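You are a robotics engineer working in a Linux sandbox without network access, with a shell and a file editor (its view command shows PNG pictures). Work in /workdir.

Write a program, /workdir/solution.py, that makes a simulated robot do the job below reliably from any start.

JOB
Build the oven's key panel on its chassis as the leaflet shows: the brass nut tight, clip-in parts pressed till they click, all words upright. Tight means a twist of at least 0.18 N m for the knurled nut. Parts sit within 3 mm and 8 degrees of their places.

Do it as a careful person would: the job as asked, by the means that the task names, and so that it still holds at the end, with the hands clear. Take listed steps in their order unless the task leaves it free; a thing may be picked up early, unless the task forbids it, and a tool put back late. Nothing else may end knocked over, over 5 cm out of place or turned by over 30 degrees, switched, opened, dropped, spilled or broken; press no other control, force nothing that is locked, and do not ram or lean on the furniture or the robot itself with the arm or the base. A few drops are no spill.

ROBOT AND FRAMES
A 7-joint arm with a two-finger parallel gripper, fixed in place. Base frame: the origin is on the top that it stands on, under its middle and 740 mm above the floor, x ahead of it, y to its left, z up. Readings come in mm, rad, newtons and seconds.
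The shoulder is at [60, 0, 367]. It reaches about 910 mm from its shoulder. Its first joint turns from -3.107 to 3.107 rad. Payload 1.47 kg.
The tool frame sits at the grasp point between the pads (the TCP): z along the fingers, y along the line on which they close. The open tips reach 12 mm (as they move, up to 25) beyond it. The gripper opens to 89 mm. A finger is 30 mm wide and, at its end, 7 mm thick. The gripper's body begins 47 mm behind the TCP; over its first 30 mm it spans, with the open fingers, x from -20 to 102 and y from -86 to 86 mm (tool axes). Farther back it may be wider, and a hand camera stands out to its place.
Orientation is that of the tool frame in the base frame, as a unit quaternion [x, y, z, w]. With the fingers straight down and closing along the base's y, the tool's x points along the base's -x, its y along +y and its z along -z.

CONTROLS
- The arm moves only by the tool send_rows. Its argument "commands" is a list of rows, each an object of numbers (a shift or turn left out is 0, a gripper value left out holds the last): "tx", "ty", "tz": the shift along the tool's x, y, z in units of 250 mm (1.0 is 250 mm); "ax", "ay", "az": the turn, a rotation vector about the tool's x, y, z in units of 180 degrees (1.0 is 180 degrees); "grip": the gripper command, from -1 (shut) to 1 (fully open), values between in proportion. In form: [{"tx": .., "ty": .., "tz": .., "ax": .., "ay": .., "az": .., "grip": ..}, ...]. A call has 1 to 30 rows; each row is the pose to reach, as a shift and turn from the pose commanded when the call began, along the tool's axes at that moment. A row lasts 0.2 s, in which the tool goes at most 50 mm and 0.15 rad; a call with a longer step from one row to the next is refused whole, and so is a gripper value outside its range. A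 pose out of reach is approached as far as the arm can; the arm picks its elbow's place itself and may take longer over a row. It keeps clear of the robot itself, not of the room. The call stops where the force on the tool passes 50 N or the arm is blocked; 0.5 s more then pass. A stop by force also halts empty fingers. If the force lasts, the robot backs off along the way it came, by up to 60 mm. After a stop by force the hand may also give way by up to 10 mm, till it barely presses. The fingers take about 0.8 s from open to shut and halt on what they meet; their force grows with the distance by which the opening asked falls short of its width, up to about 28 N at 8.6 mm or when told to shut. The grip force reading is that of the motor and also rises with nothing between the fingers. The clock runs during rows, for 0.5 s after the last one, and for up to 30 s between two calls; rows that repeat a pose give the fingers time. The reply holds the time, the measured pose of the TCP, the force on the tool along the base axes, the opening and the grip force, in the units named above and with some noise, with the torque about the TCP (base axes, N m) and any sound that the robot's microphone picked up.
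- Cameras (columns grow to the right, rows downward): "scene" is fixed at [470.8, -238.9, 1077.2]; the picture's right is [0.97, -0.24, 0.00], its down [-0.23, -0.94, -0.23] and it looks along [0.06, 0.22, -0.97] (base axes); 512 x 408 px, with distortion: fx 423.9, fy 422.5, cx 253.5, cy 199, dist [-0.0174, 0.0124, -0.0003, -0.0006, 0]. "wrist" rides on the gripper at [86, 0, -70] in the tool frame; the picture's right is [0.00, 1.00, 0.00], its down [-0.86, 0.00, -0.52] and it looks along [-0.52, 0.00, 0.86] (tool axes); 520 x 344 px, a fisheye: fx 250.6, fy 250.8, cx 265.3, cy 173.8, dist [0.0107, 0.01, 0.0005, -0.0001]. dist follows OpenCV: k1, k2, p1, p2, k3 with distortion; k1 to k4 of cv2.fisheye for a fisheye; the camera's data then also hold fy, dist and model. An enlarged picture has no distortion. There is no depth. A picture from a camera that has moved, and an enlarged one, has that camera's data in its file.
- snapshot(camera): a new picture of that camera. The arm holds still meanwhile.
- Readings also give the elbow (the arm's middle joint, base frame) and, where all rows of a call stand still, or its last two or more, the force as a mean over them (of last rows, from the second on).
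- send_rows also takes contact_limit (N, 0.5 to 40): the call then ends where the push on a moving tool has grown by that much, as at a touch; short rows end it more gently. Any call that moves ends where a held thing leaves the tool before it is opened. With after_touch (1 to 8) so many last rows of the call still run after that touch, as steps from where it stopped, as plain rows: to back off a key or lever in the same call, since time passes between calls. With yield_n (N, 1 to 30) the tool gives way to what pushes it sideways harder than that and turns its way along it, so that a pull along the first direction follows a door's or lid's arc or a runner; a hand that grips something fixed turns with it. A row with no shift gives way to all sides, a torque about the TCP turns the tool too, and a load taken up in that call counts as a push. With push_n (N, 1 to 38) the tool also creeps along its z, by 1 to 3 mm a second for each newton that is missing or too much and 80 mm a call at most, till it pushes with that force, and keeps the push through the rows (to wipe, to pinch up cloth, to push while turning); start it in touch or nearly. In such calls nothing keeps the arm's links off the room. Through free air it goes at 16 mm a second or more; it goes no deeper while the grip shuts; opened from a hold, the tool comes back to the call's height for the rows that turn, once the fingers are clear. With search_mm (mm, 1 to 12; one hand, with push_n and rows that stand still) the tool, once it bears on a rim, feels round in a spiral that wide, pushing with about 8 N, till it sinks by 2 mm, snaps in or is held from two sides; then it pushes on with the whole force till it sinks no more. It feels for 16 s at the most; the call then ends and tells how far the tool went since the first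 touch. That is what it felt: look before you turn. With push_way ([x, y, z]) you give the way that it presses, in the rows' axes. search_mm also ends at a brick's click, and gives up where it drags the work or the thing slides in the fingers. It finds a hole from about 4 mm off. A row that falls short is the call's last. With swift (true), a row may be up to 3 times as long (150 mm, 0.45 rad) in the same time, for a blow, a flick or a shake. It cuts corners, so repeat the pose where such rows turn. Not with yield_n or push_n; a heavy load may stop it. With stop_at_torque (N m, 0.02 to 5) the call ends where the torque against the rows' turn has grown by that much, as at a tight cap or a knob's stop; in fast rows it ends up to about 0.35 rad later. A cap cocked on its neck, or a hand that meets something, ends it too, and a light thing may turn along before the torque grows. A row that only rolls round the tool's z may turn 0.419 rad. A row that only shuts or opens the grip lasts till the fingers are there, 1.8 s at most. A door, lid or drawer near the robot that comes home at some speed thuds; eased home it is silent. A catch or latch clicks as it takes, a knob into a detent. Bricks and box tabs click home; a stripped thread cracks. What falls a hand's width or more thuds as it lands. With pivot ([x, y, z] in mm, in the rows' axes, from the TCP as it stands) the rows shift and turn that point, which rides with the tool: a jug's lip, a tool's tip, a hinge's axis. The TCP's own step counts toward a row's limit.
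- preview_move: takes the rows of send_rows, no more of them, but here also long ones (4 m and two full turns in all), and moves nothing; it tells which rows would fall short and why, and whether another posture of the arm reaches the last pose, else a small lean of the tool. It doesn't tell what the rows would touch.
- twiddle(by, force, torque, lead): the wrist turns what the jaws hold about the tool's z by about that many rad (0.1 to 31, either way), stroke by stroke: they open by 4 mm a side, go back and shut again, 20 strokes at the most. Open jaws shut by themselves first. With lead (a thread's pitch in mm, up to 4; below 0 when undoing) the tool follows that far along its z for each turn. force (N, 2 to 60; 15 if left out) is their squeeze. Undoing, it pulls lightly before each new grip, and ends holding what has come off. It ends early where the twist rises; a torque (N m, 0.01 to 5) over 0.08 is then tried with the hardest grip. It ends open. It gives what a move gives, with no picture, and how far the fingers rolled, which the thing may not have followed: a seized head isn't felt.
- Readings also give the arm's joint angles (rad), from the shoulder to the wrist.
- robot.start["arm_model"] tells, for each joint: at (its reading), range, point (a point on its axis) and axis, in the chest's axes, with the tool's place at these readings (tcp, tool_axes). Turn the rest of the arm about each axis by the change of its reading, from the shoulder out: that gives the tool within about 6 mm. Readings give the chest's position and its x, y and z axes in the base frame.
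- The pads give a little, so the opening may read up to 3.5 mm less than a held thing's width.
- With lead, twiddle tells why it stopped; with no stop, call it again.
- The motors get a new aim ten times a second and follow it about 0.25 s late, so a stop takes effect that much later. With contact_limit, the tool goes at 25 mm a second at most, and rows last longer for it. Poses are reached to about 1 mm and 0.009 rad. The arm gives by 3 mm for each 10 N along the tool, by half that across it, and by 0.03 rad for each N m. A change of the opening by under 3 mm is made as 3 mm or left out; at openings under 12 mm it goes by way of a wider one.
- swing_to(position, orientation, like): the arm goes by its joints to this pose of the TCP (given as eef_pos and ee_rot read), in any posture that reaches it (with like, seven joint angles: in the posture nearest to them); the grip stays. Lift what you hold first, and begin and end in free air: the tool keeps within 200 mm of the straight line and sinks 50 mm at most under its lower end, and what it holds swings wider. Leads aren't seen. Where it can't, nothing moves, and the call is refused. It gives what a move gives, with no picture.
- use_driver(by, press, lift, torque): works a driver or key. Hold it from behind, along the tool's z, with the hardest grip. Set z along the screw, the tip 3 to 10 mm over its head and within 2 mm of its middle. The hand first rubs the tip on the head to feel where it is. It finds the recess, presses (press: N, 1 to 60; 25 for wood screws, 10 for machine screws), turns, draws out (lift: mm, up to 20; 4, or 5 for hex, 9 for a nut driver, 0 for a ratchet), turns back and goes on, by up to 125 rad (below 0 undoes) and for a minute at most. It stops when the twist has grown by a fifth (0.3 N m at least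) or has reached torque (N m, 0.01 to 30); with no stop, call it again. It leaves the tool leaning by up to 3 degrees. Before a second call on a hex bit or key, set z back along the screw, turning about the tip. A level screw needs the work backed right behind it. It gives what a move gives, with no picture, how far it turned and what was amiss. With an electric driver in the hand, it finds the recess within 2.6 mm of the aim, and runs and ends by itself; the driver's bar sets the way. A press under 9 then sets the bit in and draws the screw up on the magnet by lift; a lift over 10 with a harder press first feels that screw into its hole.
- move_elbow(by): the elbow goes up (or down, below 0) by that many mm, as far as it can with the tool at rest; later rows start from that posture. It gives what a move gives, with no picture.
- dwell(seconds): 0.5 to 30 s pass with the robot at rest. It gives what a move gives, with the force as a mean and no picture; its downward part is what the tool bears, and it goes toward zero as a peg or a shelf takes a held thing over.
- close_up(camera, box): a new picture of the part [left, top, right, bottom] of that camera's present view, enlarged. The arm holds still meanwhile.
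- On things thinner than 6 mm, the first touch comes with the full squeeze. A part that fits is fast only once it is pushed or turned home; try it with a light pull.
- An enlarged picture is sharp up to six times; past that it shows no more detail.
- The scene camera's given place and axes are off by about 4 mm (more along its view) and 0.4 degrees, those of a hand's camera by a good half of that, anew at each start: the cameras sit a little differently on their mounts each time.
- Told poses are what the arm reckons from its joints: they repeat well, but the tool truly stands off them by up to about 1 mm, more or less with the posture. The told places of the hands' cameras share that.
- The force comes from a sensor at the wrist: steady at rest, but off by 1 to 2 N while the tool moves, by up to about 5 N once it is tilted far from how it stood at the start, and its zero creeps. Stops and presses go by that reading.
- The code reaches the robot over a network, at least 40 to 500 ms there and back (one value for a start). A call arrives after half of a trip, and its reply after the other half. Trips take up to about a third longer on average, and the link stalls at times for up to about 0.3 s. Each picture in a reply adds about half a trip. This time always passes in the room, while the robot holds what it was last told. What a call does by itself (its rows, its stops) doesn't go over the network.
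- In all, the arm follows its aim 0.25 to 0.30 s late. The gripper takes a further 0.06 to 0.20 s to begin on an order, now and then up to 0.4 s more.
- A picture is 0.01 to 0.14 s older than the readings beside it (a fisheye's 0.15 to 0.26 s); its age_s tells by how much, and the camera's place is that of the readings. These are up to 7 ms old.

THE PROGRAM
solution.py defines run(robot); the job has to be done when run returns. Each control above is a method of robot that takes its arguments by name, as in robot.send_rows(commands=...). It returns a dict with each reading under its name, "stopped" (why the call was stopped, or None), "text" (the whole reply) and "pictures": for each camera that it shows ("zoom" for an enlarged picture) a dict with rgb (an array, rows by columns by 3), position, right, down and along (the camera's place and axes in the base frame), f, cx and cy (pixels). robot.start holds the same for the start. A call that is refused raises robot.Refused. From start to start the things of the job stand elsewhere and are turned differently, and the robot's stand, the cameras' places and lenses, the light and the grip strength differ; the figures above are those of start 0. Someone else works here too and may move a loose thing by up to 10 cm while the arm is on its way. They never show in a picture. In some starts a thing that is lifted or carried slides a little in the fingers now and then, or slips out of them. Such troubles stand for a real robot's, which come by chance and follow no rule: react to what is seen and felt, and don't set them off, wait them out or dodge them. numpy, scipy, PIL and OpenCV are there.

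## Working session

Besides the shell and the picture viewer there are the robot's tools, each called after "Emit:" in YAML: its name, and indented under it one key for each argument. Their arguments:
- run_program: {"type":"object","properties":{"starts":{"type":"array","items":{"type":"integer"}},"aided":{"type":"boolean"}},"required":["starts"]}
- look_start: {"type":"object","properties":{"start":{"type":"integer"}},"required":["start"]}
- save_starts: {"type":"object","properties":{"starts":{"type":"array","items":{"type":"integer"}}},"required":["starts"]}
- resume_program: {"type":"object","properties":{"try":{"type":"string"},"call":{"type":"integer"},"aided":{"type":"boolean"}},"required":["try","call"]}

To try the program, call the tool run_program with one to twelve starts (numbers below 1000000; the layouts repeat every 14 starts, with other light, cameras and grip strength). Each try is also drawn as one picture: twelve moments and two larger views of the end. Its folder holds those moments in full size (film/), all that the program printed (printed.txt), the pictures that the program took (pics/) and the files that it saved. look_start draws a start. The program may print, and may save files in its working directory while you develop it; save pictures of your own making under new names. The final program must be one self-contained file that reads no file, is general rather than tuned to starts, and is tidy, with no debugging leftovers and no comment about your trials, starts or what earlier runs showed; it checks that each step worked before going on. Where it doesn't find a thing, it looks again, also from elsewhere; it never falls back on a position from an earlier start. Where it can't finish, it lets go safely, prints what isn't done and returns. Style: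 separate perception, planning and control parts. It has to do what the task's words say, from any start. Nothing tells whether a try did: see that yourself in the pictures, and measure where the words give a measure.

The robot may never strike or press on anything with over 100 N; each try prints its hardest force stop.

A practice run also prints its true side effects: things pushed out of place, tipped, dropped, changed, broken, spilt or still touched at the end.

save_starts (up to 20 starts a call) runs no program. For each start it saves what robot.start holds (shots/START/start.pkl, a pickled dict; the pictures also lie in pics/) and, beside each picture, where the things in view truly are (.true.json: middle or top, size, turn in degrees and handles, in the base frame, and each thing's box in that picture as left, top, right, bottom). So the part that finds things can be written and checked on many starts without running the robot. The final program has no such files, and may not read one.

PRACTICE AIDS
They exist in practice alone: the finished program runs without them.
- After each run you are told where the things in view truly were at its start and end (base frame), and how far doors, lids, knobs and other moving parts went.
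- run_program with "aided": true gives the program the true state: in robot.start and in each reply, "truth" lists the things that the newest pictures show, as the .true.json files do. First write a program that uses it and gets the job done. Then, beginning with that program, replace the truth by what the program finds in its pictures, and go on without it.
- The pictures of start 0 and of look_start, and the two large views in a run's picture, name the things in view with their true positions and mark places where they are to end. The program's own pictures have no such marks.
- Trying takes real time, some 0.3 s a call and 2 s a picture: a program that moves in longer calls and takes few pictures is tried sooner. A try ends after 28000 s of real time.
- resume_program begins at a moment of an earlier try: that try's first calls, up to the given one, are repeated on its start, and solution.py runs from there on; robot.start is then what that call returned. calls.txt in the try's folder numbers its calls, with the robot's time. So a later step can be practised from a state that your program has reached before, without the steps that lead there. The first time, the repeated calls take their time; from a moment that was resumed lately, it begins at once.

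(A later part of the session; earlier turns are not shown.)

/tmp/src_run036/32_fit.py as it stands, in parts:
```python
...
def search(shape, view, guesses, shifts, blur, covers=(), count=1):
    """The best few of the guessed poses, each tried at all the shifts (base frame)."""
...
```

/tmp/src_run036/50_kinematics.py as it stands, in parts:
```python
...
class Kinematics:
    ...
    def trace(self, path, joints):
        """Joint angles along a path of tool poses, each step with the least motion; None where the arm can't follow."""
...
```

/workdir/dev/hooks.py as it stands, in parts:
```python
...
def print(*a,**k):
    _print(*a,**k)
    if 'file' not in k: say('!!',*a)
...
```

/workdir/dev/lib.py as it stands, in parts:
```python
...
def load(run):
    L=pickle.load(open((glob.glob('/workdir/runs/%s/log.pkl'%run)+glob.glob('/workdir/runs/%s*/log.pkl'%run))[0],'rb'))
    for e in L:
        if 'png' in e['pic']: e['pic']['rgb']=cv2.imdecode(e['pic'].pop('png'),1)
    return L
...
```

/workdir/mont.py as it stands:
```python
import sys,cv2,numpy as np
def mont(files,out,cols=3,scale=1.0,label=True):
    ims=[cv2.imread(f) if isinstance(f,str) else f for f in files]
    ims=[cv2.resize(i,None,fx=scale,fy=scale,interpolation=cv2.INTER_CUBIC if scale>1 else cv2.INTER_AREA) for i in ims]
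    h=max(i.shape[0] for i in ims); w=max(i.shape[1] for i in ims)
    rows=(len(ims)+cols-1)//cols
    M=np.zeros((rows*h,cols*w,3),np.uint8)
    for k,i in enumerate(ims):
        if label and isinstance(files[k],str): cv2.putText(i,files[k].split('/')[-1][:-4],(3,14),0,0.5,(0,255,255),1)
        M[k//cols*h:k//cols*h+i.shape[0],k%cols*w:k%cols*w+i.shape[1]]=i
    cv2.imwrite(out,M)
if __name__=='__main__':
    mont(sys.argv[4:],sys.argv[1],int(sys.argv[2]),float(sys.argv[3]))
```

Emit:
run_program:
  starts: [117,118,119,120,121,123,124,125,126,127,128,129]

```text
start 117: the program ran to its end; ended at 1964 s after 935 calls; force stops 0; side effects: none; picture: runs/037_start117/film.png
truly, at the start (base frame, mm): scale ring middle [748.0, -48.0, 4.0], turned 136.0 degrees; coil spring middle [157.0, -139.0, 7.0], turned -148.0 degrees; coil spring middle [541.0, -79.0, 7.0], turned 174.0 degrees; display board middle [180.0, 237.0, 8.0], turned -34.0 degrees; display cover middle [282.0, 19.0, 10.0], turned -174.0 degrees; switch board middle [252.0, 99.0, 6.0], turned -160.0 degrees; key frame middle [277.0, -87.0, 9.0], turned -127.0 degrees; thaw key cap middle [743.0, 16.0, 8.0], turned 121.0 degrees; power key cap middle [357.0, -132.0, 8.0], turned -145.0 degrees; timer key cap middle [588.0, -6.0, 8.0], turned 32.0 degrees; minus key cap middle [584.0, -49.0, 8.0], turned 164.0 degrees; plate key cap middle [333.0, 91.0, 8.0], turned -60.0 degrees; plus key cap middle [653.0, 42.0, 8.0], turned 95.0 degrees; round beeper middle [447.0, -183.0, 7.0], turned -2.0 degrees; knurled nut middle [596.0, 96.0, 5.0], turned 144.0 degrees; timer knob middle [841.0, -149.0, 11.0], turned 105.0 degrees
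truly, at the end (base frame, mm): scale ring middle [748.0, -48.0, 4.0], turned 136.0 degrees; coil spring middle [157.0, -139.0, 7.0], turned -148.0 degrees; coil spring middle [541.0, -79.0, 7.0], turned 174.0 degrees; display board middle [110.0, 166.0, 8.0], turned -27.0 degrees; display cover middle [282.0, 19.0, 10.0], turned -174.0 degrees; switch board middle [450.0, 47.0, 30.0], turned -180.0 degrees; key frame middle [277.0, -87.0, 9.0], turned -127.0 degrees; thaw key cap middle [743.0, 16.0, 8.0], turned 121.0 degrees; power key cap middle [357.0, -132.0, 8.0], turned -145.0 degrees; timer key cap middle [588.0, -6.0, 8.0], turned 32.0 degrees; minus key cap middle [584.0, -49.0, 8.0], turned 164.0 degrees; plate key cap middle [333.0, 91.0, 8.0], turned -60.0 degrees; plus key cap middle [653.0, 42.0, 8.0], turned 95.0 degrees; round beeper middle [416.0, -1.0, 31.0], turned 88.0 degrees; knurled nut middle [596.0, 96.0, 5.0], turned 144.0 degrees; timer knob middle [841.0, -149.0, 11.0], turned 105.0 degrees
display board: it is not where it was seen
display board: no way to take it was found
display board: no way to take it was found
display board: no way to take it was found
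display board: no way to take it was found
display board: no way to take it was found
display board: no way to take it was found
display board: no way to take it was found
display board: no way to take it was found
Stopped: the display board could not be fitted
Not done: display board, scale ring, left spring, right spring, knurled nut, key frame, display cover, blue cap, orange cap, yellow cap, white cap, purple cap, black cap, START key, STOP key, OPEN key, timer knob

start 118: the program ran to its end; ended at 1334 s after 618 calls; force stops 0; side effects: none; picture: runs/037_start118/film.png
truly, at the start (base frame, mm): scale ring middle [598.0, -28.0, 4.0], turned 61.0 degrees; coil spring middle [324.0, 43.0, 7.0], turned 176.0 degrees; coil spring middle [173.0, 48.0, 7.0], turned -152.0 degrees; display board middle [457.0, 285.0, 8.0], turned 177.0 degrees; display cover middle [189.0, 179.0, 10.0], turned -135.0 degrees; switch board middle [301.0, 190.0, 6.0], turned 156.0 degrees; key frame middle [312.0, -29.0, 9.0], turned -148.0 degrees; thaw key cap middle [688.0, 110.0, 8.0], turned -44.0 degrees; power key cap middle [804.0, 299.0, 8.0], turned -93.0 degrees; timer key cap middle [599.0, 197.0, 8.0], turned -18.0 degrees; minus key cap middle [707.0, 56.0, 8.0], turned -112.0 degrees; plate key cap middle [804.0, 206.0, 8.0], turned -155.0 degrees; plus key cap middle [760.0, 97.0, 8.0], turned -129.0 degrees; round beeper middle [403.0, -80.0, 7.0], turned -180.0 degrees; knurled nut middle [559.0, 271.0, 5.0], turned 4.0 degrees; timer knob middle [708.0, 200.0, 11.0], turned -31.0 degrees
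truly, at the end (base frame, mm): scale ring middle [500.0, 73.0, 28.0], turned -73.0 degrees; display cover middle [500.0, 215.0, 34.0], turned 180.0 degrees; key frame middle [500.0, 147.0, 33.0], turned 0.0 degrees; thaw key cap middle [474.0, 162.0, 44.0], turned 0.0 degrees; power key cap middle [500.0, 162.0, 44.0], turned 0.0 degrees; timer key cap middle [526.0, 162.0, 44.0], turned 0.0 degrees; minus key cap middle [474.0, 133.0, 44.0], turned 180.0 degrees; plate key cap middle [500.0, 133.0, 44.0], turned -180.0 degrees; plus key cap middle [526.0, 133.0, 44.0], turned -180.0 degrees; round beeper middle [466.0, 99.0, 31.0], turned 136.0 degrees; timer knob middle [500.0, 73.0, 43.0], turned -121.0 degrees; stop key cap middle [475.0, 32.0, 33.0], turned 0.0 degrees; start key cap middle [525.0, 32.0, 33.0], turned 0.0 degrees; open button middle [500.0, -1.0, 33.0], turned 0.0 degrees; leaflet middle [427.0, 419.0, 133.0], turned 1.0 degrees
beeper: it slipped out of the fingers
scale ring: it is not where it was seen
knurled nut: it slipped out of the fingers
key frame: it slid in the fingers
display cover: it slid in the fingers
display cover: it slid in the fingers
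The key panel is built, with the nut tight and 15 clicks heard.

start 119: the program ran to its end; ended at 986 s after 519 calls; force stops 0; side effects: none; picture: runs/037_start119/film.png
truly, at the start (base frame, mm): scale ring middle [664.0, -10.0, 4.0], turned -110.0 degrees; coil spring middle [403.0, 161.0, 7.0], turned 172.0 degrees; coil spring middle [516.0, 227.0, 7.0], turned 101.0 degrees; display board middle [322.0, 6.0, 8.0], turned -40.0 degrees; display cover middle [264.0, 214.0, 10.0], turned 46.0 degrees; switch board middle [295.0, 111.0, 6.0], turned -80.0 degrees; key frame middle [174.0, -46.0, 9.0], turned 6.0 degrees; thaw key cap middle [765.0, 65.0, 8.0], turned -92.0 degrees; power key cap middle [589.0, -87.0, 8.0], turned 67.0 degrees; timer key cap middle [597.0, 123.0, 8.0], turned -32.0 degrees; minus key cap middle [755.0, 24.0, 8.0], turned -147.0 degrees; plate key cap middle [625.0, 49.0, 8.0], turned -18.0 degrees; plus key cap middle [400.0, 83.0, 8.0], turned 24.0 degrees; round beeper middle [275.0, -65.0, 7.0], turned 101.0 degrees; knurled nut middle [745.0, 154.0, 5.0], turned -169.0 degrees; timer knob middle [682.0, 152.0, 11.0], turned 179.0 degrees
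truly, at the end (base frame, mm): scale ring middle [500.0, 23.0, 28.0], turned -155.0 degrees; display cover middle [500.0, 165.0, 34.0], turned -180.0 degrees; key frame middle [500.0, 97.0, 33.0], turned 180.0 degrees; thaw key cap middle [474.0, 111.0, 44.0], turned 180.0 degrees; power key cap middle [500.0, 111.0, 44.0], turned 0.0 degrees; timer key cap middle [526.0, 111.0, 44.0], turned 0.0 degrees; minus key cap middle [474.0, 82.0, 44.0], turned 180.0 degrees; plate key cap middle [500.0, 82.0, 44.0], turned 0.0 degrees; plus key cap middle [526.0, 82.0, 44.0], turned 0.0 degrees; round beeper middle [466.0, 49.0, 31.0], turned 86.0 degrees; timer knob middle [500.0, 23.0, 43.0], turned -166.0 degrees; stop key cap middle [475.0, -18.0, 33.0], turned 0.0 degrees; start key cap middle [525.0, -18.0, 33.0], turned 0.0 degrees; open button middle [500.0, -51.0, 33.0], turned 0.0 degrees; leaflet middle [420.0, 399.0, 133.0], turned 6.0 degrees
key frame: it slid in the fingers
display cover: it slipped out of the fingers
The key panel is built, with the nut tight and 15 clicks heard.

start 120: the program ran to its end; ended at 815 s after 450 calls; force stops 0; side effects: none; picture: runs/037_start120/film.png
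truly, at the start (base frame, mm): scale ring middle [861.0, 30.0, 4.0], turned 84.0 degrees; coil spring middle [598.0, 247.0, 7.0], turned -44.0 degrees; coil spring middle [242.0, 66.0, 7.0], turned -180.0 degrees; display board middle [410.0, 32.0, 8.0], turned -113.0 degrees; display cover middle [222.0, 147.0, 10.0], turned -6.0 degrees; switch board middle [379.0, -65.0, 6.0], turned -127.0 degrees; key frame middle [217.0, 268.0, 9.0], turned -148.0 degrees; thaw key cap middle [502.0, 245.0, 8.0], turned 13.0 degrees; power key cap middle [748.0, 100.0, 8.0], turned 105.0 degrees; timer key cap middle [642.0, 278.0, 8.0], turned -24.0 degrees; minus key cap middle [822.0, 127.0, 8.0], turned -17.0 degrees; plate key cap middle [676.0, -60.0, 8.0], turned 85.0 degrees; plus key cap middle [775.0, 25.0, 8.0], turned -155.0 degrees; round beeper middle [353.0, -133.0, 7.0], turned 16.0 degrees; knurled nut middle [711.0, 42.0, 5.0], turned 32.0 degrees; timer knob middle [660.0, 117.0, 11.0], turned 70.0 degrees
truly, at the end (base frame, mm): scale ring middle [550.0, 23.0, 28.0], turned 68.0 degrees; display cover middle [550.0, 165.0, 34.0], turned 0.0 degrees; key frame middle [550.0, 97.0, 33.0], turned 180.0 degrees; thaw key cap middle [524.0, 112.0, 44.0], turned 0.0 degrees; power key cap middle [550.0, 112.0, 44.0], turned 180.0 degrees; timer key cap middle [576.0, 112.0, 44.0], turned 0.0 degrees; minus key cap middle [524.0, 83.0, 44.0], turned 0.0 degrees; plate key cap middle [550.0, 83.0, 44.0], turned -180.0 degrees; plus key cap middle [576.0, 83.0, 44.0], turned 0.0 degrees; round beeper middle [516.0, 49.0, 31.0], turned -30.0 degrees; timer knob middle [550.0, 23.0, 43.0], turned 70.0 degrees; stop key cap middle [525.0, -18.0, 33.0], turned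 0.0 degrees; start key cap middle [575.0, -18.0, 33.0], turned 0.0 degrees; open button middle [550.0, -51.0, 33.0], turned 0.0 degrees; leaflet middle [525.0, 414.0, 133.0], turned 2.0 degrees
The key panel is built, with the nut tight and 15 clicks heard.

start 121: the program ran to its end; ended at 933 s after 434 calls; force stops 0; side effects: none; picture: runs/037_start121/film.png
truly, at the start (base frame, mm): scale ring middle [742.0, 180.0, 4.0], turned 160.0 degrees; coil spring middle [214.0, 212.0, 7.0], turned -117.0 degrees; coil spring middle [294.0, 61.0, 7.0], turned 71.0 degrees; display board middle [380.0, 216.0, 8.0], turned -18.0 degrees; display cover middle [242.0, 291.0, 10.0], turned 14.0 degrees; switch board middle [413.0, 124.0, 6.0], turned 55.0 degrees; key frame middle [285.0, 162.0, 9.0], turned -99.0 degrees; thaw key cap middle [774.0, -23.0, 8.0], turned 48.0 degrees; power key cap middle [436.0, -42.0, 8.0], turned -42.0 degrees; timer key cap middle [568.0, -47.0, 8.0], turned -71.0 degrees; minus key cap middle [813.0, 27.0, 8.0], turned 88.0 degrees; plate key cap middle [772.0, 301.0, 8.0], turned 168.0 degrees; plus key cap middle [726.0, -9.0, 8.0], turned -169.0 degrees; round beeper middle [489.0, 269.0, 7.0], turned 169.0 degrees; knurled nut middle [821.0, 167.0, 5.0], turned -43.0 degrees; timer knob middle [741.0, 55.0, 11.0], turned -76.0 degrees
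truly, at the end (base frame, mm): scale ring middle [550.0, 73.0, 28.0], turned 145.0 degrees; display cover middle [550.0, 215.0, 34.0], turned 0.0 degrees; key frame middle [550.0, 147.0, 33.0], turned 0.0 degrees; thaw key cap middle [524.0, 162.0, 44.0], turned 0.0 degrees; power key cap middle [550.0, 162.0, 44.0], turned 0.0 degrees; timer key cap middle [576.0, 161.0, 44.0], turned 0.0 degrees; minus key cap middle [524.0, 132.0, 44.0], turned 180.0 degrees; plate key cap middle [550.0, 132.0, 44.0], turned 180.0 degrees; plus key cap middle [576.0, 133.0, 44.0], turned -180.0 degrees; round beeper middle [516.0, 99.0, 31.0], turned 79.0 degrees; timer knob middle [550.0, 73.0, 43.0], turned -151.0 degrees; stop key cap middle [525.0, 32.0, 33.0], turned 0.0 degrees; start key cap middle [575.0, 32.0, 33.0], turned 0.0 degrees; open button middle [550.0, -1.0, 33.0], turned 0.0 degrees; leaflet middle [526.0, 444.0, 133.0], turned -2.0 degrees
The key panel is built, with the nut tight and 15 clicks heard.

start 123: the program ran to its end; ended at 1115 s after 505 calls; force stops 0; side effects: none; picture: runs/037_start123/film.png
truly, at the start (base frame, mm): scale ring middle [853.0, -190.0, 4.0], turned 0.0 degrees; coil spring middle [224.0, -150.0, 7.0], turned -128.0 degrees; coil spring middle [189.0, -288.0, 7.0], turned 120.0 degrees; display board middle [91.0, -253.0, 8.0], turned -109.0 degrees; display cover middle [272.0, -92.0, 10.0], turned -171.0 degrees; switch board middle [418.0, -373.0, 6.0], turned 82.0 degrees; key frame middle [267.0, -211.0, 9.0], turned -175.0 degrees; thaw key cap middle [784.0, -299.0, 8.0], turned -22.0 degrees; power key cap middle [700.0, -266.0, 8.0], turned -84.0 degrees; timer key cap middle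 [469.0, -24.0, 8.0], turned -151.0 degrees; minus key cap middle [664.0, -53.0, 8.0], turned 83.0 degrees; plate key cap middle [529.0, -132.0, 8.0], turned 89.0 degrees; plus key cap middle [703.0, -159.0, 8.0], turned -92.0 degrees; round beeper middle [672.0, -329.0, 7.0], turned 57.0 degrees; knurled nut middle [791.0, -248.0, 5.0], turned -97.0 degrees; timer knob middle [584.0, -163.0, 11.0], turned -135.0 degrees
truly, at the end (base frame, mm): scale ring middle [450.0, -227.0, 28.0], turned -105.0 degrees; display cover middle [450.0, -85.0, 34.0], turned -180.0 degrees; key frame middle [450.0, -153.0, 33.0], turned 0.0 degrees; thaw key cap middle [424.0, -138.0, 44.0], turned 0.0 degrees; power key cap middle [450.0, -138.0, 44.0], turned 1.0 degrees; timer key cap middle [476.0, -138.0, 44.0], turned -180.0 degrees; minus key cap middle [424.0, -167.0, 44.0], turned -180.0 degrees; plate key cap middle [450.0, -167.0, 44.0], turned 0.0 degrees; plus key cap middle [476.0, -167.0, 44.0], turned -180.0 degrees; round beeper middle [416.0, -201.0, 31.0], turned 57.0 degrees; timer knob middle [450.0, -227.0, 43.0], turned 180.0 degrees; stop key cap middle [425.0, -268.0, 33.0], turned 0.0 degrees; start key cap middle [475.0, -268.0, 33.0], turned 0.0 degrees; open button middle [450.0, -301.0, 33.0], turned 0.0 degrees; leaflet middle [419.0, 142.0, 133.0], turned 5.0 degrees
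white cap: its print can't be read
The key panel is built, with the nut tight and 15 clicks heard.

start 124: the program ran to its end; ended at 928 s after 470 calls; force stops 0; side effects: none; picture: runs/037_start124/film.png
truly, at the start (base frame, mm): scale ring middle [867.0, 112.0, 4.0], turned -121.0 degrees; coil spring middle [259.0, 270.0, 7.0], turned 33.0 degrees; coil spring middle [515.0, -55.0, 7.0], turned -174.0 degrees; display board middle [247.0, 66.0, 8.0], turned -57.0 degrees; display cover middle [354.0, 256.0, 10.0], turned -38.0 degrees; switch board middle [353.0, 66.0, 6.0], turned 177.0 degrees; key frame middle [211.0, -45.0, 9.0], turned -77.0 degrees; thaw key cap middle [639.0, 165.0, 8.0], turned 132.0 degrees; power key cap middle [599.0, 33.0, 8.0], turned 15.0 degrees; timer key cap middle [607.0, -73.0, 8.0], turned -173.0 degrees; minus key cap middle [656.0, 293.0, 8.0], turned 173.0 degrees; plate key cap middle [750.0, 290.0, 8.0], turned -132.0 degrees; plus key cap middle [687.0, -46.0, 8.0], turned 52.0 degrees; round beeper middle [151.0, 29.0, 7.0], turned -157.0 degrees; knurled nut middle [689.0, 33.0, 5.0], turned 12.0 degrees; timer knob middle [716.0, 147.0, 11.0], turned -171.0 degrees
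truly, at the end (base frame, mm): scale ring middle [500.0, 73.0, 28.0], turned -121.0 degrees; display cover middle [500.0, 215.0, 34.0], turned 0.0 degrees; key frame middle [500.0, 147.0, 33.0], turned -180.0 degrees; thaw key cap middle [474.0, 162.0, 44.0], turned 180.0 degrees; power key cap middle [500.0, 162.0, 44.0], turned 0.0 degrees; timer key cap middle [526.0, 161.0, 44.0], turned 180.0 degrees; minus key cap middle [474.0, 133.0, 44.0], turned 180.0 degrees; plate key cap middle [500.0, 133.0, 44.0], turned 180.0 degrees; plus key cap middle [526.0, 133.0, 44.0], turned 0.0 degrees; round beeper middle [466.0, 99.0, 31.0], turned 23.0 degrees; timer knob middle [500.0, 73.0, 43.0], turned 114.0 degrees; stop key cap middle [475.0, 32.0, 33.0], turned 0.0 degrees; start key cap middle [525.0, 32.0, 33.0], turned 0.0 degrees; open button middle [500.0, -1.0, 33.0], turned 0.0 degrees; leaflet middle [507.0, 453.0, 133.0], turned -4.0 degrees
The key panel is built, with the nut tight and 15 clicks heard.

start 125: the program ran to its end; ended at 1008 s after 446 calls; force stops 0; side effects: none; picture: runs/037_start125/film.png
truly, at the start (base frame, mm): scale ring middle [701.0, -116.0, 4.0], turned 91.0 degrees; coil spring middle [181.0, 13.0, 7.0], turned -69.0 degrees; coil spring middle [432.0, 59.0, 7.0], turned 102.0 degrees; display board middle [392.0, 186.0, 8.0], turned 48.0 degrees; display cover middle [250.0, 232.0, 10.0], turned 34.0 degrees; switch board middle [516.0, -122.0, 6.0], turned -152.0 degrees; key frame middle [325.0, 95.0, 9.0], turned -10.0 degrees; thaw key cap middle [657.0, 133.0, 8.0], turned -175.0 degrees; power key cap middle [742.0, 180.0, 8.0], turned 87.0 degrees; timer key cap middle [726.0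, 9.0, 8.0], turned -152.0 degrees; minus key cap middle [878.0, 32.0, 8.0], turned -31.0 degrees; plate key cap middle [811.0, 33.0, 8.0], turned -106.0 degrees; plus key cap middle [738.0, -31.0, 8.0], turned -15.0 degrees; round beeper middle [647.0, 50.0, 7.0], turned 60.0 degrees; knurled nut middle [843.0, 179.0, 5.0], turned -66.0 degrees; timer knob middle [660.0, -23.0, 11.0], turned -78.0 degrees
truly, at the end (base frame, mm): scale ring middle [550.0, 23.0, 28.0], turned 1.0 degrees; display cover middle [550.0, 165.0, 34.0], turned 0.0 degrees; key frame middle [550.0, 97.0, 33.0], turned 0.0 degrees; thaw key cap middle [524.0, 112.0, 44.0], turned -180.0 degrees; power key cap middle [550.0, 112.0, 44.0], turned 0.0 degrees; timer key cap middle [576.0, 112.0, 44.0], turned -180.0 degrees; minus key cap middle [524.0, 83.0, 44.0], turned 0.0 degrees; plate key cap middle [550.0, 83.0, 44.0], turned 0.0 degrees; plus key cap middle [576.0, 83.0, 44.0], turned 0.0 degrees; round beeper middle [516.0, 49.0, 31.0], turned 59.0 degrees; timer knob middle [550.0, 23.0, 43.0], turned -63.0 degrees; stop key cap middle [525.0, -18.0, 33.0], turned 0.0 degrees; start key cap middle [575.0, -18.0, 33.0], turned 0.0 degrees; open button middle [550.0, -51.0, 33.0], turned 0.0 degrees; leaflet middle [555.0, 387.0, 133.0], turned 1.0 degrees
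The key panel is built, with the nut tight and 15 clicks heard.

start 126: the program ran to its end; ended at 979 s after 513 calls; force stops 0; side effects: none; picture: runs/037_start126/film.png
truly, at the start (base frame, mm): scale ring middle [666.0, -140.0, 4.0], turned -133.0 degrees; coil spring middle [357.0, 104.0, 7.0], turned -128.0 degrees; coil spring middle [382.0, -185.0, 7.0], turned 143.0 degrees; display board middle [437.0, 72.0, 8.0], turned 54.0 degrees; display cover middle [278.0, 84.0, 10.0], turned 118.0 degrees; switch board middle [224.0, -107.0, 6.0], turned 50.0 degrees; key frame middle [359.0, -79.0, 9.0], turned 104.0 degrees; thaw key cap middle [649.0, -8.0, 8.0], turned -150.0 degrees; power key cap middle [627.0, 183.0, 8.0], turned 52.0 degrees; timer key cap middle [784.0, 49.0, 8.0], turned -6.0 degrees; minus key cap middle [717.0, 50.0, 8.0], turned 141.0 degrees; plate key cap middle [437.0, -48.0, 8.0], turned -118.0 degrees; plus key cap middle [471.0, -68.0, 8.0], turned -94.0 degrees; round beeper middle [465.0, 4.0, 7.0], turned -56.0 degrees; knurled nut middle [774.0, -69.0, 5.0], turned -44.0 degrees; timer knob middle [748.0, 166.0, 11.0], turned -39.0 degrees
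truly, at the end (base frame, mm): scale ring middle [550.0, -27.0, 28.0], turned -163.0 degrees; display cover middle [550.0, 115.0, 34.0], turned 180.0 degrees; key frame middle [550.0, 47.0, 33.0], turned 180.0 degrees; thaw key cap middle [524.0, 61.0, 44.0], turned -180.0 degrees; power key cap middle [550.0, 62.0, 44.0], turned -180.0 degrees; timer key cap middle [576.0, 61.0, 44.0], turned 0.0 degrees; minus key cap middle [524.0, 32.0, 44.0], turned -180.0 degrees; plate key cap middle [550.0, 33.0, 44.0], turned -180.0 degrees; plus key cap middle [576.0, 33.0, 44.0], turned -180.0 degrees; round beeper middle [516.0, -1.0, 31.0], turned -56.0 degrees; timer knob middle [550.0, -27.0, 43.0], turned 6.0 degrees; stop key cap middle [525.0, -68.0, 33.0], turned 0.0 degrees; start key cap middle [575.0, -68.0, 33.0], turned 0.0 degrees; open button middle [550.0, -101.0, 33.0], turned 0.0 degrees; leaflet middle [510.0, 319.0, 133.0], turned 2.0 degrees
knurled nut: it slipped out of the fingers
orange cap: it slipped out of the fingers
The key panel is built, with the nut tight and 15 clicks heard.

start 127: the program ran to its end; ended at 953 s after 502 calls; force stops 0; side effects: none; picture: runs/037_start127/film.png
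truly, at the start (base frame, mm): scale ring middle [690.0, 50.0, 4.0], turned -49.0 degrees; coil spring middle [497.0, -34.0, 7.0], turned 55.0 degrees; coil spring middle [358.0, 26.0, 7.0], turned 109.0 degrees; display board middle [350.0, 145.0, 8.0], turned -58.0 degrees; display cover middle [148.0, 371.0, 10.0], turned 85.0 degrees; switch board middle [185.0, 196.0, 6.0], turned -120.0 degrees; key frame middle [261.0, 29.0, 9.0], turned -175.0 degrees; thaw key cap middle [630.0, 275.0, 8.0], turned 90.0 degrees; power key cap middle [412.0, -74.0, 8.0], turned -112.0 degrees; timer key cap middle [599.0, 107.0, 8.0], turned -108.0 degrees; minus key cap middle [688.0, -18.0, 8.0], turned 156.0 degrees; plate key cap middle [539.0, 98.0, 8.0], turned -33.0 degrees; plus key cap middle [740.0, 288.0, 8.0], turned -169.0 degrees; round beeper middle [248.0, 175.0, 7.0], turned -82.0 degrees; knurled nut middle [788.0, 257.0, 5.0], turned 88.0 degrees; timer knob middle [783.0, 73.0, 11.0], turned 60.0 degrees
truly, at the end (base frame, mm): scale ring middle [450.0, 73.0, 28.0], turned -138.0 degrees; display cover middle [450.0, 215.0, 34.0], turned 0.0 degrees; key frame middle [450.0, 147.0, 33.0], turned -180.0 degrees; thaw key cap middle [424.0, 162.0, 44.0], turned -180.0 degrees; power key cap middle [450.0, 161.0, 44.0], turned 0.0 degrees; timer key cap middle [476.0, 161.0, 44.0], turned 0.0 degrees; minus key cap middle [424.0, 132.0, 44.0], turned -180.0 degrees; plate key cap middle [450.0, 132.0, 44.0], turned 0.0 degrees; plus key cap middle [476.0, 132.0, 44.0], turned 180.0 degrees; round beeper middle [416.0, 99.0, 31.0], turned -37.0 degrees; timer knob middle [450.0, 73.0, 43.0], turned 45.0 degrees; stop key cap middle [425.0, 32.0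, 33.0], turned 0.0 degrees; start key cap middle [475.0, 32.0, 33.0], turned 0.0 degrees; open button middle [450.0, -1.0, 33.0], turned 0.0 degrees; leaflet middle [465.0, 432.0, 133.0], turned -3.0 degrees
The key panel is built, with the nut tight and 15 clicks heard.

start 128: the program ran to its end; ended at 1103 s after 570 calls; force stops 0; side effects: none; picture: runs/037_start128/film.png
truly, at the start (base frame, mm): scale ring middle [778.0, 80.0, 4.0], turned -127.0 degrees; coil spring middle [265.0, -105.0, 7.0], turned -132.0 degrees; display board middle [482.0, 227.0, 8.0], turned 178.0 degrees; display cover middle [286.0, 65.0, 10.0], turned 6.0 degrees; switch board middle [240.0, 167.0, 6.0], turned 166.0 degrees; key frame middle [192.0, -24.0, 9.0], turned 30.0 degrees; thaw key cap middle [611.0, 153.0, 8.0], turned -15.0 degrees; power key cap middle [351.0, 142.0, 8.0], turned -144.0 degrees; timer key cap middle [637.0, -87.0, 8.0], turned 142.0 degrees; minus key cap middle [621.0, 23.0, 8.0], turned 112.0 degrees; plate key cap middle [760.0, 190.0, 8.0], turned 144.0 degrees; plus key cap middle [583.0, 71.0, 8.0], turned 140.0 degrees; round beeper middle [423.0, 17.0, 7.0], turned -10.0 degrees; knurled nut middle [772.0, -70.0, 5.0], turned 146.0 degrees; timer knob middle [678.0, 232.0, 11.0], turned 163.0 degrees; stop key cap middle [875.0, -27.0, 9.0], turned -74.0 degrees
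truly, at the end (base frame, mm): scale ring middle [500.0, 23.0, 28.0], turned 143.0 degrees; display cover middle [500.0, 165.0, 34.0], turned 0.0 degrees; key frame middle [500.0, 97.0, 33.0], turned -180.0 degrees; thaw key cap middle [474.0, 112.0, 44.0], turned 180.0 degrees; power key cap middle [500.0, 112.0, 44.0], turned -180.0 degrees; timer key cap middle [526.0, 112.0, 44.0], turned 180.0 degrees; minus key cap middle [474.0, 83.0, 44.0], turned 180.0 degrees; plate key cap middle [500.0, 83.0, 44.0], turned 180.0 degrees; plus key cap middle [526.0, 83.0, 44.0], turned 180.0 degrees; round beeper middle [466.0, 49.0, 31.0], turned -11.0 degrees; timer knob middle [500.0, 23.0, 43.0], turned 87.0 degrees; stop key cap middle [475.0, -18.0, 33.0], turned 0.0 degrees; start key cap middle [525.0, -18.0, 33.0], turned 0.0 degrees; open button middle [500.0, -51.0, 33.0], turned 0.0 degrees; leaflet middle [453.0, 404.0, 133.0], turned 2.0 degrees
display board: its print can't be read
left spring: it is not seen on its place
blue cap: it is not where it was seen
The key panel is built, with the nut tight and 15 clicks heard.

start 129: the program ran to its end; ended at 991 s after 508 calls; force stops 0; side effects: none; picture: runs/037_start129/film.png
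truly, at the start (base frame, mm): scale ring middle [636.0, 56.0, 4.0], turned -14.0 degrees; coil spring middle [330.0, 130.0, 7.0], turned -94.0 degrees; coil spring middle [528.0, 102.0, 7.0], turned -89.0 degrees; display board middle [167.0, -26.0, 8.0], turned -180.0 degrees; display cover middle [157.0, 258.0, 10.0], turned -77.0 degrees; switch board middle [162.0, 120.0, 6.0], turned -134.0 degrees; key frame middle [277.0, 253.0, 9.0], turned -63.0 degrees; thaw key cap middle [352.0, 198.0, 8.0], turned 34.0 degrees; power key cap middle [735.0, 52.0, 8.0], turned 42.0 degrees; timer key cap middle [605.0, 211.0, 8.0], turned -92.0 degrees; minus key cap middle [681.0, 183.0, 8.0], turned 17.0 degrees; plate key cap middle [438.0, 308.0, 8.0], turned -106.0 degrees; plus key cap middle [747.0, 160.0, 8.0], turned 15.0 degrees; round beeper middle [234.0, -45.0, 7.0], turned -156.0 degrees; knurled nut middle [754.0, 274.0, 5.0], turned -170.0 degrees; timer knob middle [574.0, -55.0, 11.0], turned -117.0 degrees
truly, at the end (base frame, mm): scale ring middle [450.0, 73.0, 28.0], turned -59.0 degrees; display cover middle [450.0, 215.0, 34.0], turned -180.0 degrees; key frame middle [450.0, 147.0, 33.0], turned 0.0 degrees; thaw key cap middle [424.0, 161.0, 44.0], turned 0.0 degrees; power key cap middle [450.0, 162.0, 44.0], turned 0.0 degrees; timer key cap middle [476.0, 161.0, 44.0], turned -180.0 degrees; minus key cap middle [424.0, 132.0, 44.0], turned 0.0 degrees; plate key cap middle [450.0, 133.0, 44.0], turned 0.0 degrees; plus key cap middle [476.0, 132.0, 44.0], turned 0.0 degrees; round beeper middle [416.0, 99.0, 31.0], turned -172.0 degrees; timer knob middle [450.0, 73.0, 43.0], turned -132.0 degrees; stop key cap middle [425.0, 32.0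, 33.0], turned 0.0 degrees; start key cap middle [475.0, 32.0, 33.0], turned 0.0 degrees; open button middle [450.0, -1.0, 33.0], turned 0.0 degrees; leaflet middle [441.0, 453.0, 133.0], turned -1.0 degrees
beeper: it is not where it was seen
switch board: it is not where it was seen
display board: the jaws did not get it
The key panel is built, with the nut tight and 15 clicks heard.
```

```bash
cd /workdir; python3 - <<'E'
import glob
from mont import mont
names=sorted(glob.glob('runs/037_start117/pics/*.png')); print(len(names),[n.split('/')[-1][:3] for n in names[:50]])
mont(names[22:38],'v/a.png',4,0.62)
E
sed -n 75,125p runs/037_start117/calls.txt | tr '\n' ';'
```

```text
396 ['000', '000', '005', '009', '012', '016', '019', '023', '027', '032', '033', '038', '039', '044', '045', '049', '050', '054', '055', '060', '061', '066', '067', '071', '072', '077', '081', '085', '094', '099', '100', '111', '114', '118', '128', '134', '140', '144', '148', '153', '157', '162', '163', '167', '168', '171', '172', '176', '177', '180']
75 154.9 s swing_to;76 156.4 s send_rows;77 156.6 s close_up;78 159.0 s send_rows;79 160.9 s send_rows;80 162.0 s send_rows;81 168.1 s send_rows;82 172.3 s send_rows;83 173.4 s send_rows;84 174.8 s send_rows;85 176.2 s swing_to;86 177.7 s send_rows;87 177.9 s close_up;88 180.2 s send_rows;89 182.1 s send_rows;90 182.3 s close_up;91 183.5 s send_rows;92 187.7 s send_rows;93 187.8 s close_up;94 189.5 s send_rows;95 191.5 s send_rows;96 193.1 s send_rows;97 194.7 s send_rows;98 196.0 s send_rows;99 198.1 s send_rows;100 199.2 s send_rows;101 200.9 s send_rows;102 201.1 s close_up;103 202.2 s send_rows;104 206.4 s swing_to;105 208.0 s swing_to;106 209.6 s send_rows;107 209.7 s close_up;108 211.5 s send_rows;109 212.8 s send_rows;110 214.2 s swing_to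;111 215.7 s swing_to;112 216.9 s dwell;113 217.0 s close_up;114 223.3 s swing_to;115 224.4 s dwell;116 224.6 s close_up;117 226.7 s swing_to;118 228.0 s swing_to;119 229.1 s dwell;120 229.3 s close_up;121 235.2 s swing_to;122 236.7 s swing_to;123 237.9 s dwell;124 238.0 s close_up;125 240.8 s swing_to;
```

View /workdir/v/a.png

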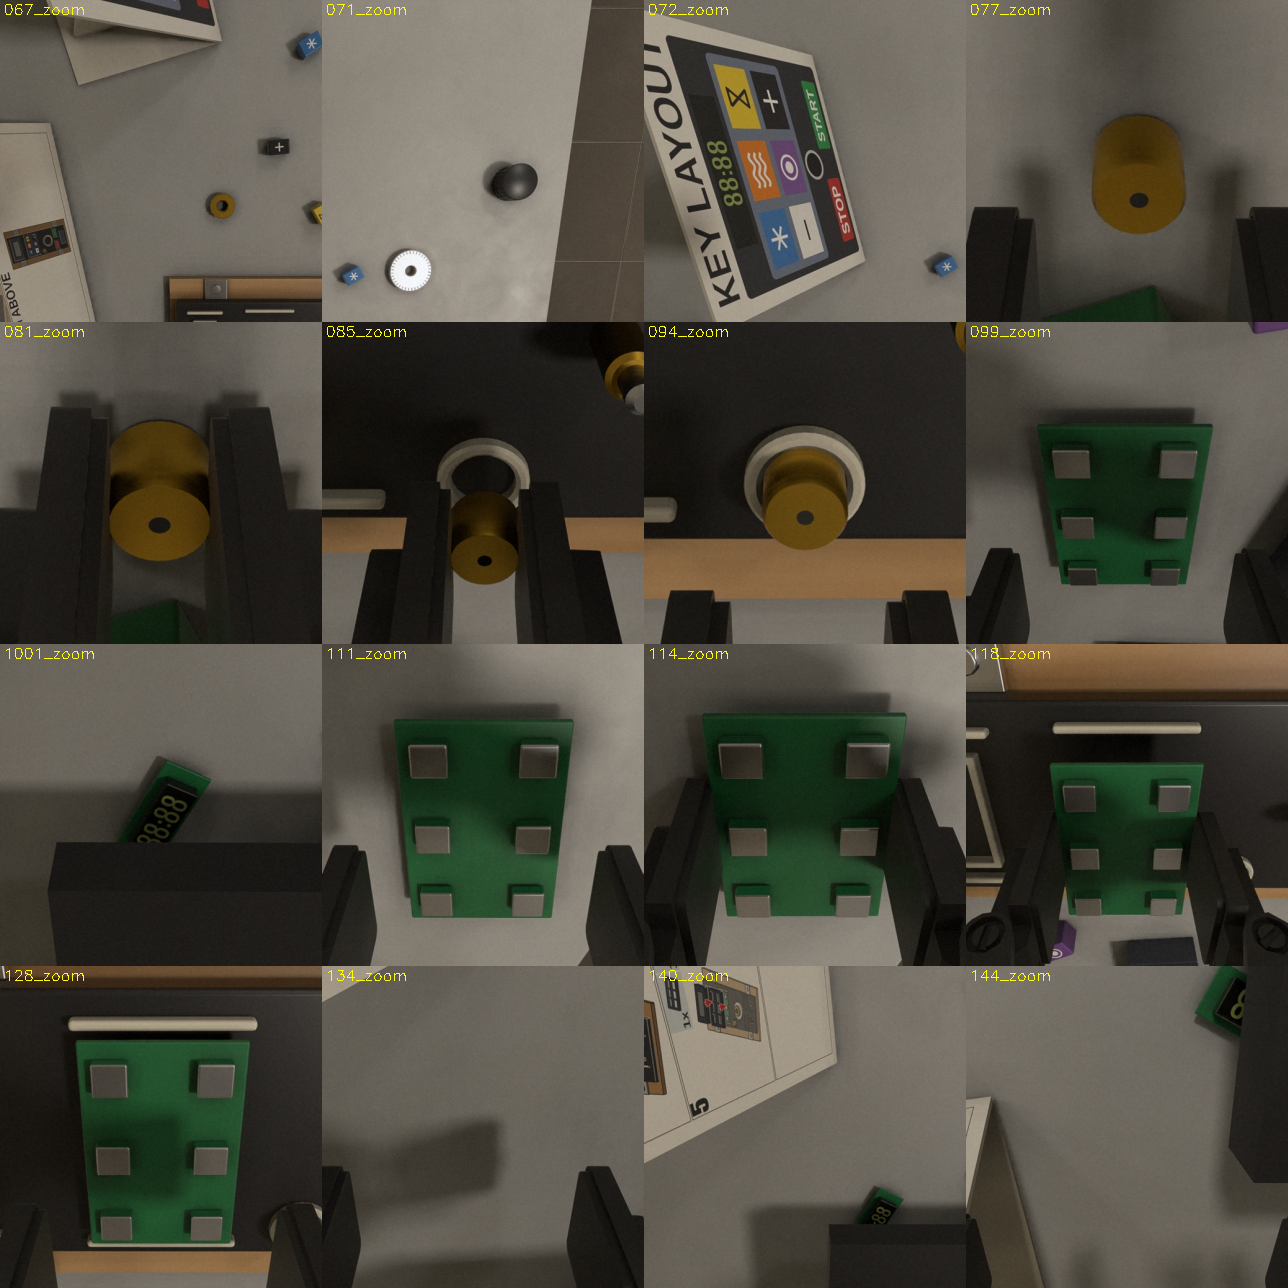

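View /workdir/runs/037_start117/film.png

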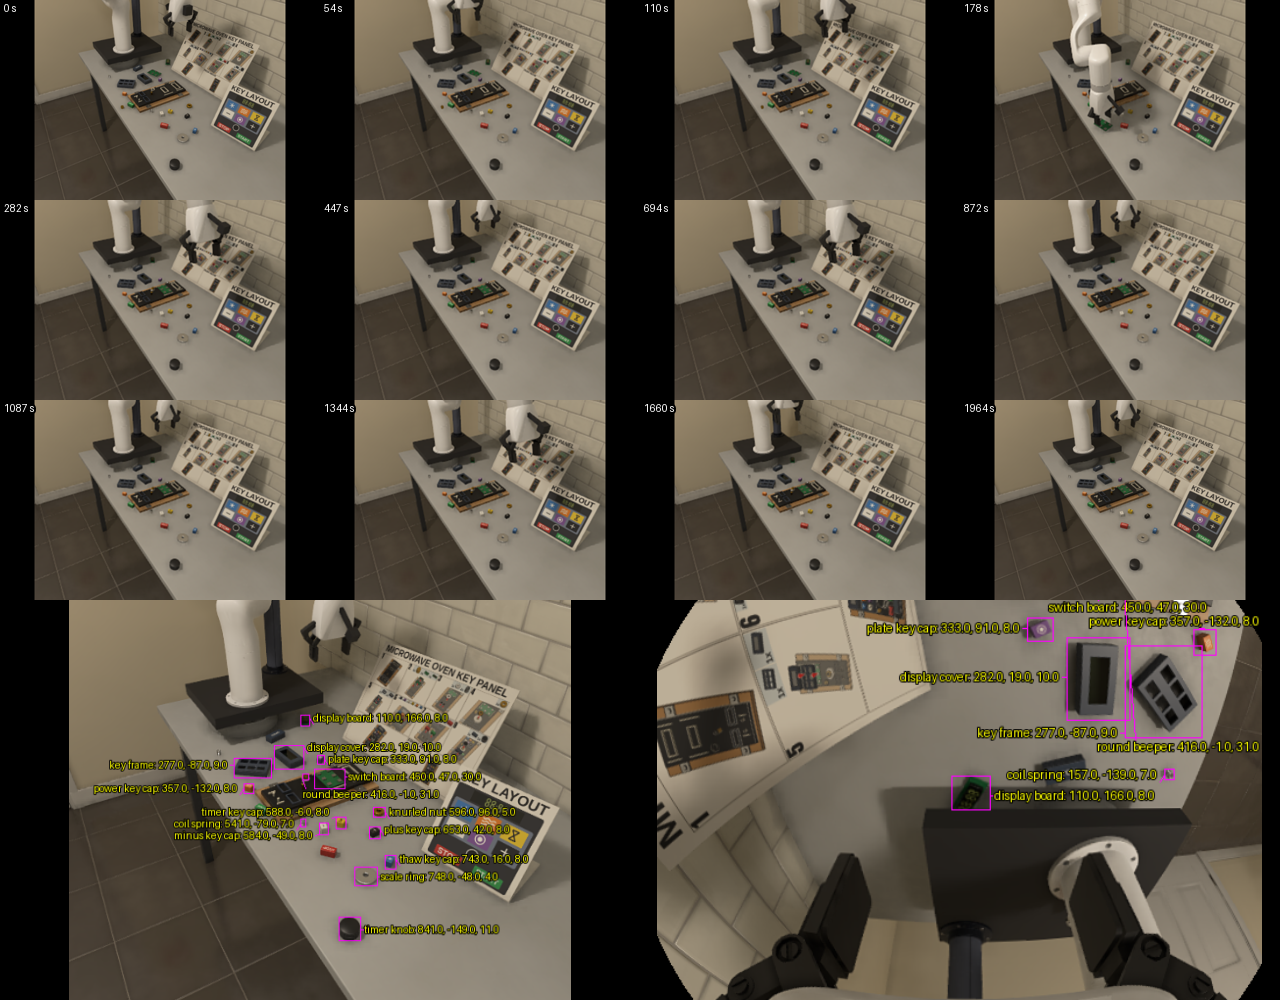

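```bash
cd /workdir && export OMP_NUM_THREADS=1 && cat > dev/t71.py <<'E'
import sys,glob,re,pickle,numpy as np
np.set_printoptions(precision=0,suppress=True)
for d in sorted(glob.glob('runs/02[3-5]_*')+glob.glob('runs/033_*')+glob.glob('runs/029_*')):
    try: T=open(d+'/trace.txt').read().split('== state')
    except: continue
    for s in T[1:]:
        if 'not where it was seen' not in s: continue
        k=int(s.split()[0]); name=re.match(r' \d+ (.*) call',s).group(1); st=pickle.load(open(d+'/state%d.pkl'%k,'rb'))
        i=s.index('not where it was seen')
        if 'close_on' in s[:i]: continue
        m=re.search(r'look_for %s \[(.*?)\]'%name,s[i:])
        if m and name in st['loose']:
            p=np.array(m.group(1).split(),float)[:2]; q=st['loose'][name][:2,3]; print(d[5:],name,q,p,'%.0f mm dir %.0f'%(np.linalg.norm(p-q),np.degrees(np.arctan2(*(p-q)[::-1]))))
E
python3 dev/t71.py; sed -n 30,60p dev/t25.py | cut -c1-200; cat dev/t47.py | cut -c1-200
```

```text
023_start65 right spring [214. 212.] [251. 252.] 54 mm dir 47
024_start70 beeper [465.   3.] [399.  13.] 67 mm dir 172
024_start71 STOP key [627.  60.] [656. 113.] 60 mm dir 61
024_start73 key frame [277. 253.] [287. 191.] 63 mm dir -81
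024_start74 right spring [409. 120.] [347. 142.] 65 mm dir 160
025_start83 timer knob [660. -24.] [700.  58.] 90 mm dir 64
025_start84 STOP key [847. -51.] [781. -44.] 67 mm dir 174
025_start85 beeper [248. 176.] [344. 202.] 99 mm dir 15
025_start88 beeper [599. -62.] [688. -97.] 95 mm dir -22
025_start90 left spring [324.  42.] [311. 122.] 81 mm dir 99
029_start1 switch board [185. 196.] [193. 196.] 7 mm dir -2
029_start1 blue cap [630. 158.] [630. 158.] 0 mm dir -35
029_start1 orange cap [435. -52.] [434. -51.] 1 mm dir 114
029_start1 START key [630. 218.] [631. 218.] 1 mm dir 7
029_start1 STOP key [630.  53.] [629.  54.] 1 mm dir 128
029_start1 OPEN key [315. 248.] [332. 238.] 21 mm dir -31
029_start13 switch board [ 517. -123.] [ 517. -122.] 1 mm dir 71
029_start13 display board [402. 183.] [399. 189.] 7 mm dir 114
029_start13 blue cap [672. 108.] [673. 108.] 1 mm dir 13
029_start13 orange cap [672.  93.] [673.  93.] 2 mm dir 15
029_start13 yellow cap [672.  48.] [673.  48.] 2 mm dir 9
029_start13 START key [672.  48.] [672.  48.] 1 mm dir 9
029_start13 STOP key [672.  48.] [673.  48.] 2 mm dir -1
029_start4 beeper [599. -62.] [696. -79.] 99 mm dir -10
029_start4 switch board [177. 184.] [183. 179.] 7 mm dir -42
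029_start4 display board [635.  28.] [640.  35.] 9 mm dir 52
029_start4 blue cap [665.  28.] [666.  28.] 1 mm dir 4
029_start4 orange cap [665.  43.] [666.  43.] 1 mm dir -1
029_start4 yellow cap [665.  28.] [666.  29.] 1 mm dir 18
029_start4 START key [650. 118.] [651. 118.] 1 mm dir -16
029_start4 STOP key [ 635. -137.] [ 636. -137.] 1 mm dir 4
029_start52 blue cap [349. 241.] [350. 240.] 1 mm dir -77
029_start52 orange cap [304. 286.] [304. 286.] 0 mm dir -171
029_start52 START key [304. 286.] [305. 286.] 0 mm dir -33
029_start52 STOP key [364. 211.] [365. 212.] 0 mm dir 75
029_start52 OPEN key [634. 197.] [642. 217.] 22 mm dir 69
029_start9 switch board [670. -51.] [668. -49.] 3 mm dir 132
029_start9 blue cap [670. -36.] [669. -35.] 1 mm dir 112
029_start9 START key [685. 129.] [685. 130.] 1 mm dir 42
029_start9 STOP key [670. 129.] [671. 130.] 1 mm dir 41
029_start9 OPEN key [415. -51.] [410. -72.] 22 mm dir -103
033_start103 key frame [276. -88.] [ 186. -114.] 94 mm dir -164
033_start104 beeper [404. -79.] [473. -56.] 73 mm dir 18
033_start93 beeper [489. 269.] [418. 325.] 91 mm dir 142
033_start95 right spring [ 189. -286.] [ 115. -350.] 98 mm dir -139
033_start96 scale ring [868. 111.] [793.  88.] 79 mm dir -163
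033_start97 black cap [739. -30.] [714.  47.] 81 mm dir 108
    msg.append('LOOP'); return j
if __name__=='__main__':
  for run in sorted(glob.glob('/workdir/runs/'+sys.argv[1])):
    parts,sc,kin,pl=world(run); j=kin.solve(tool_pose((500,0,250),0))[0][0]; print(run[-7:])
    for part in parts:
        if part not in sc.loose: continue
        msg=[]; at=sc.loose[part][:2,3].round(); j=job(pl,part,j,msg); sc.loose.pop(part,None); sc.fitted.append(part)
        s=' '.join(msg)
        if len(sys.argv)>2 or 'NO' in s or 'LOOP' in s or 'second' in s: print('  ',part.name,at,s,flush=True)
import sys
A=sys.argv[1:]; sys.argv=sys.argv[:1]; __name__='x'
exec(open('/workdir/dev/t25.py').read())
parts,sc,kin,pl=world('/workdir/runs/028_start24'); P={p.name:p for p in parts}; j=kin.solve(tool_pose((500,0,250),0))[0][0]
sc.fixtures=sc.fixtures[:1]
for name in A[0].split(','):
    part=P[name]
    for r in eval(A[1]):
        row=''
        for yaw in ([0] if part.body.round else range(0,180,10)):
            sc.loose={part:flat_pose(60+r,0,0,np.radians(yaw))}; g=pl.grasp(part,j)
            row+='  . ' if g is None else '%3d '%g.cost
        print('%-14s %d %s'%(name,r,row),flush=True)
```

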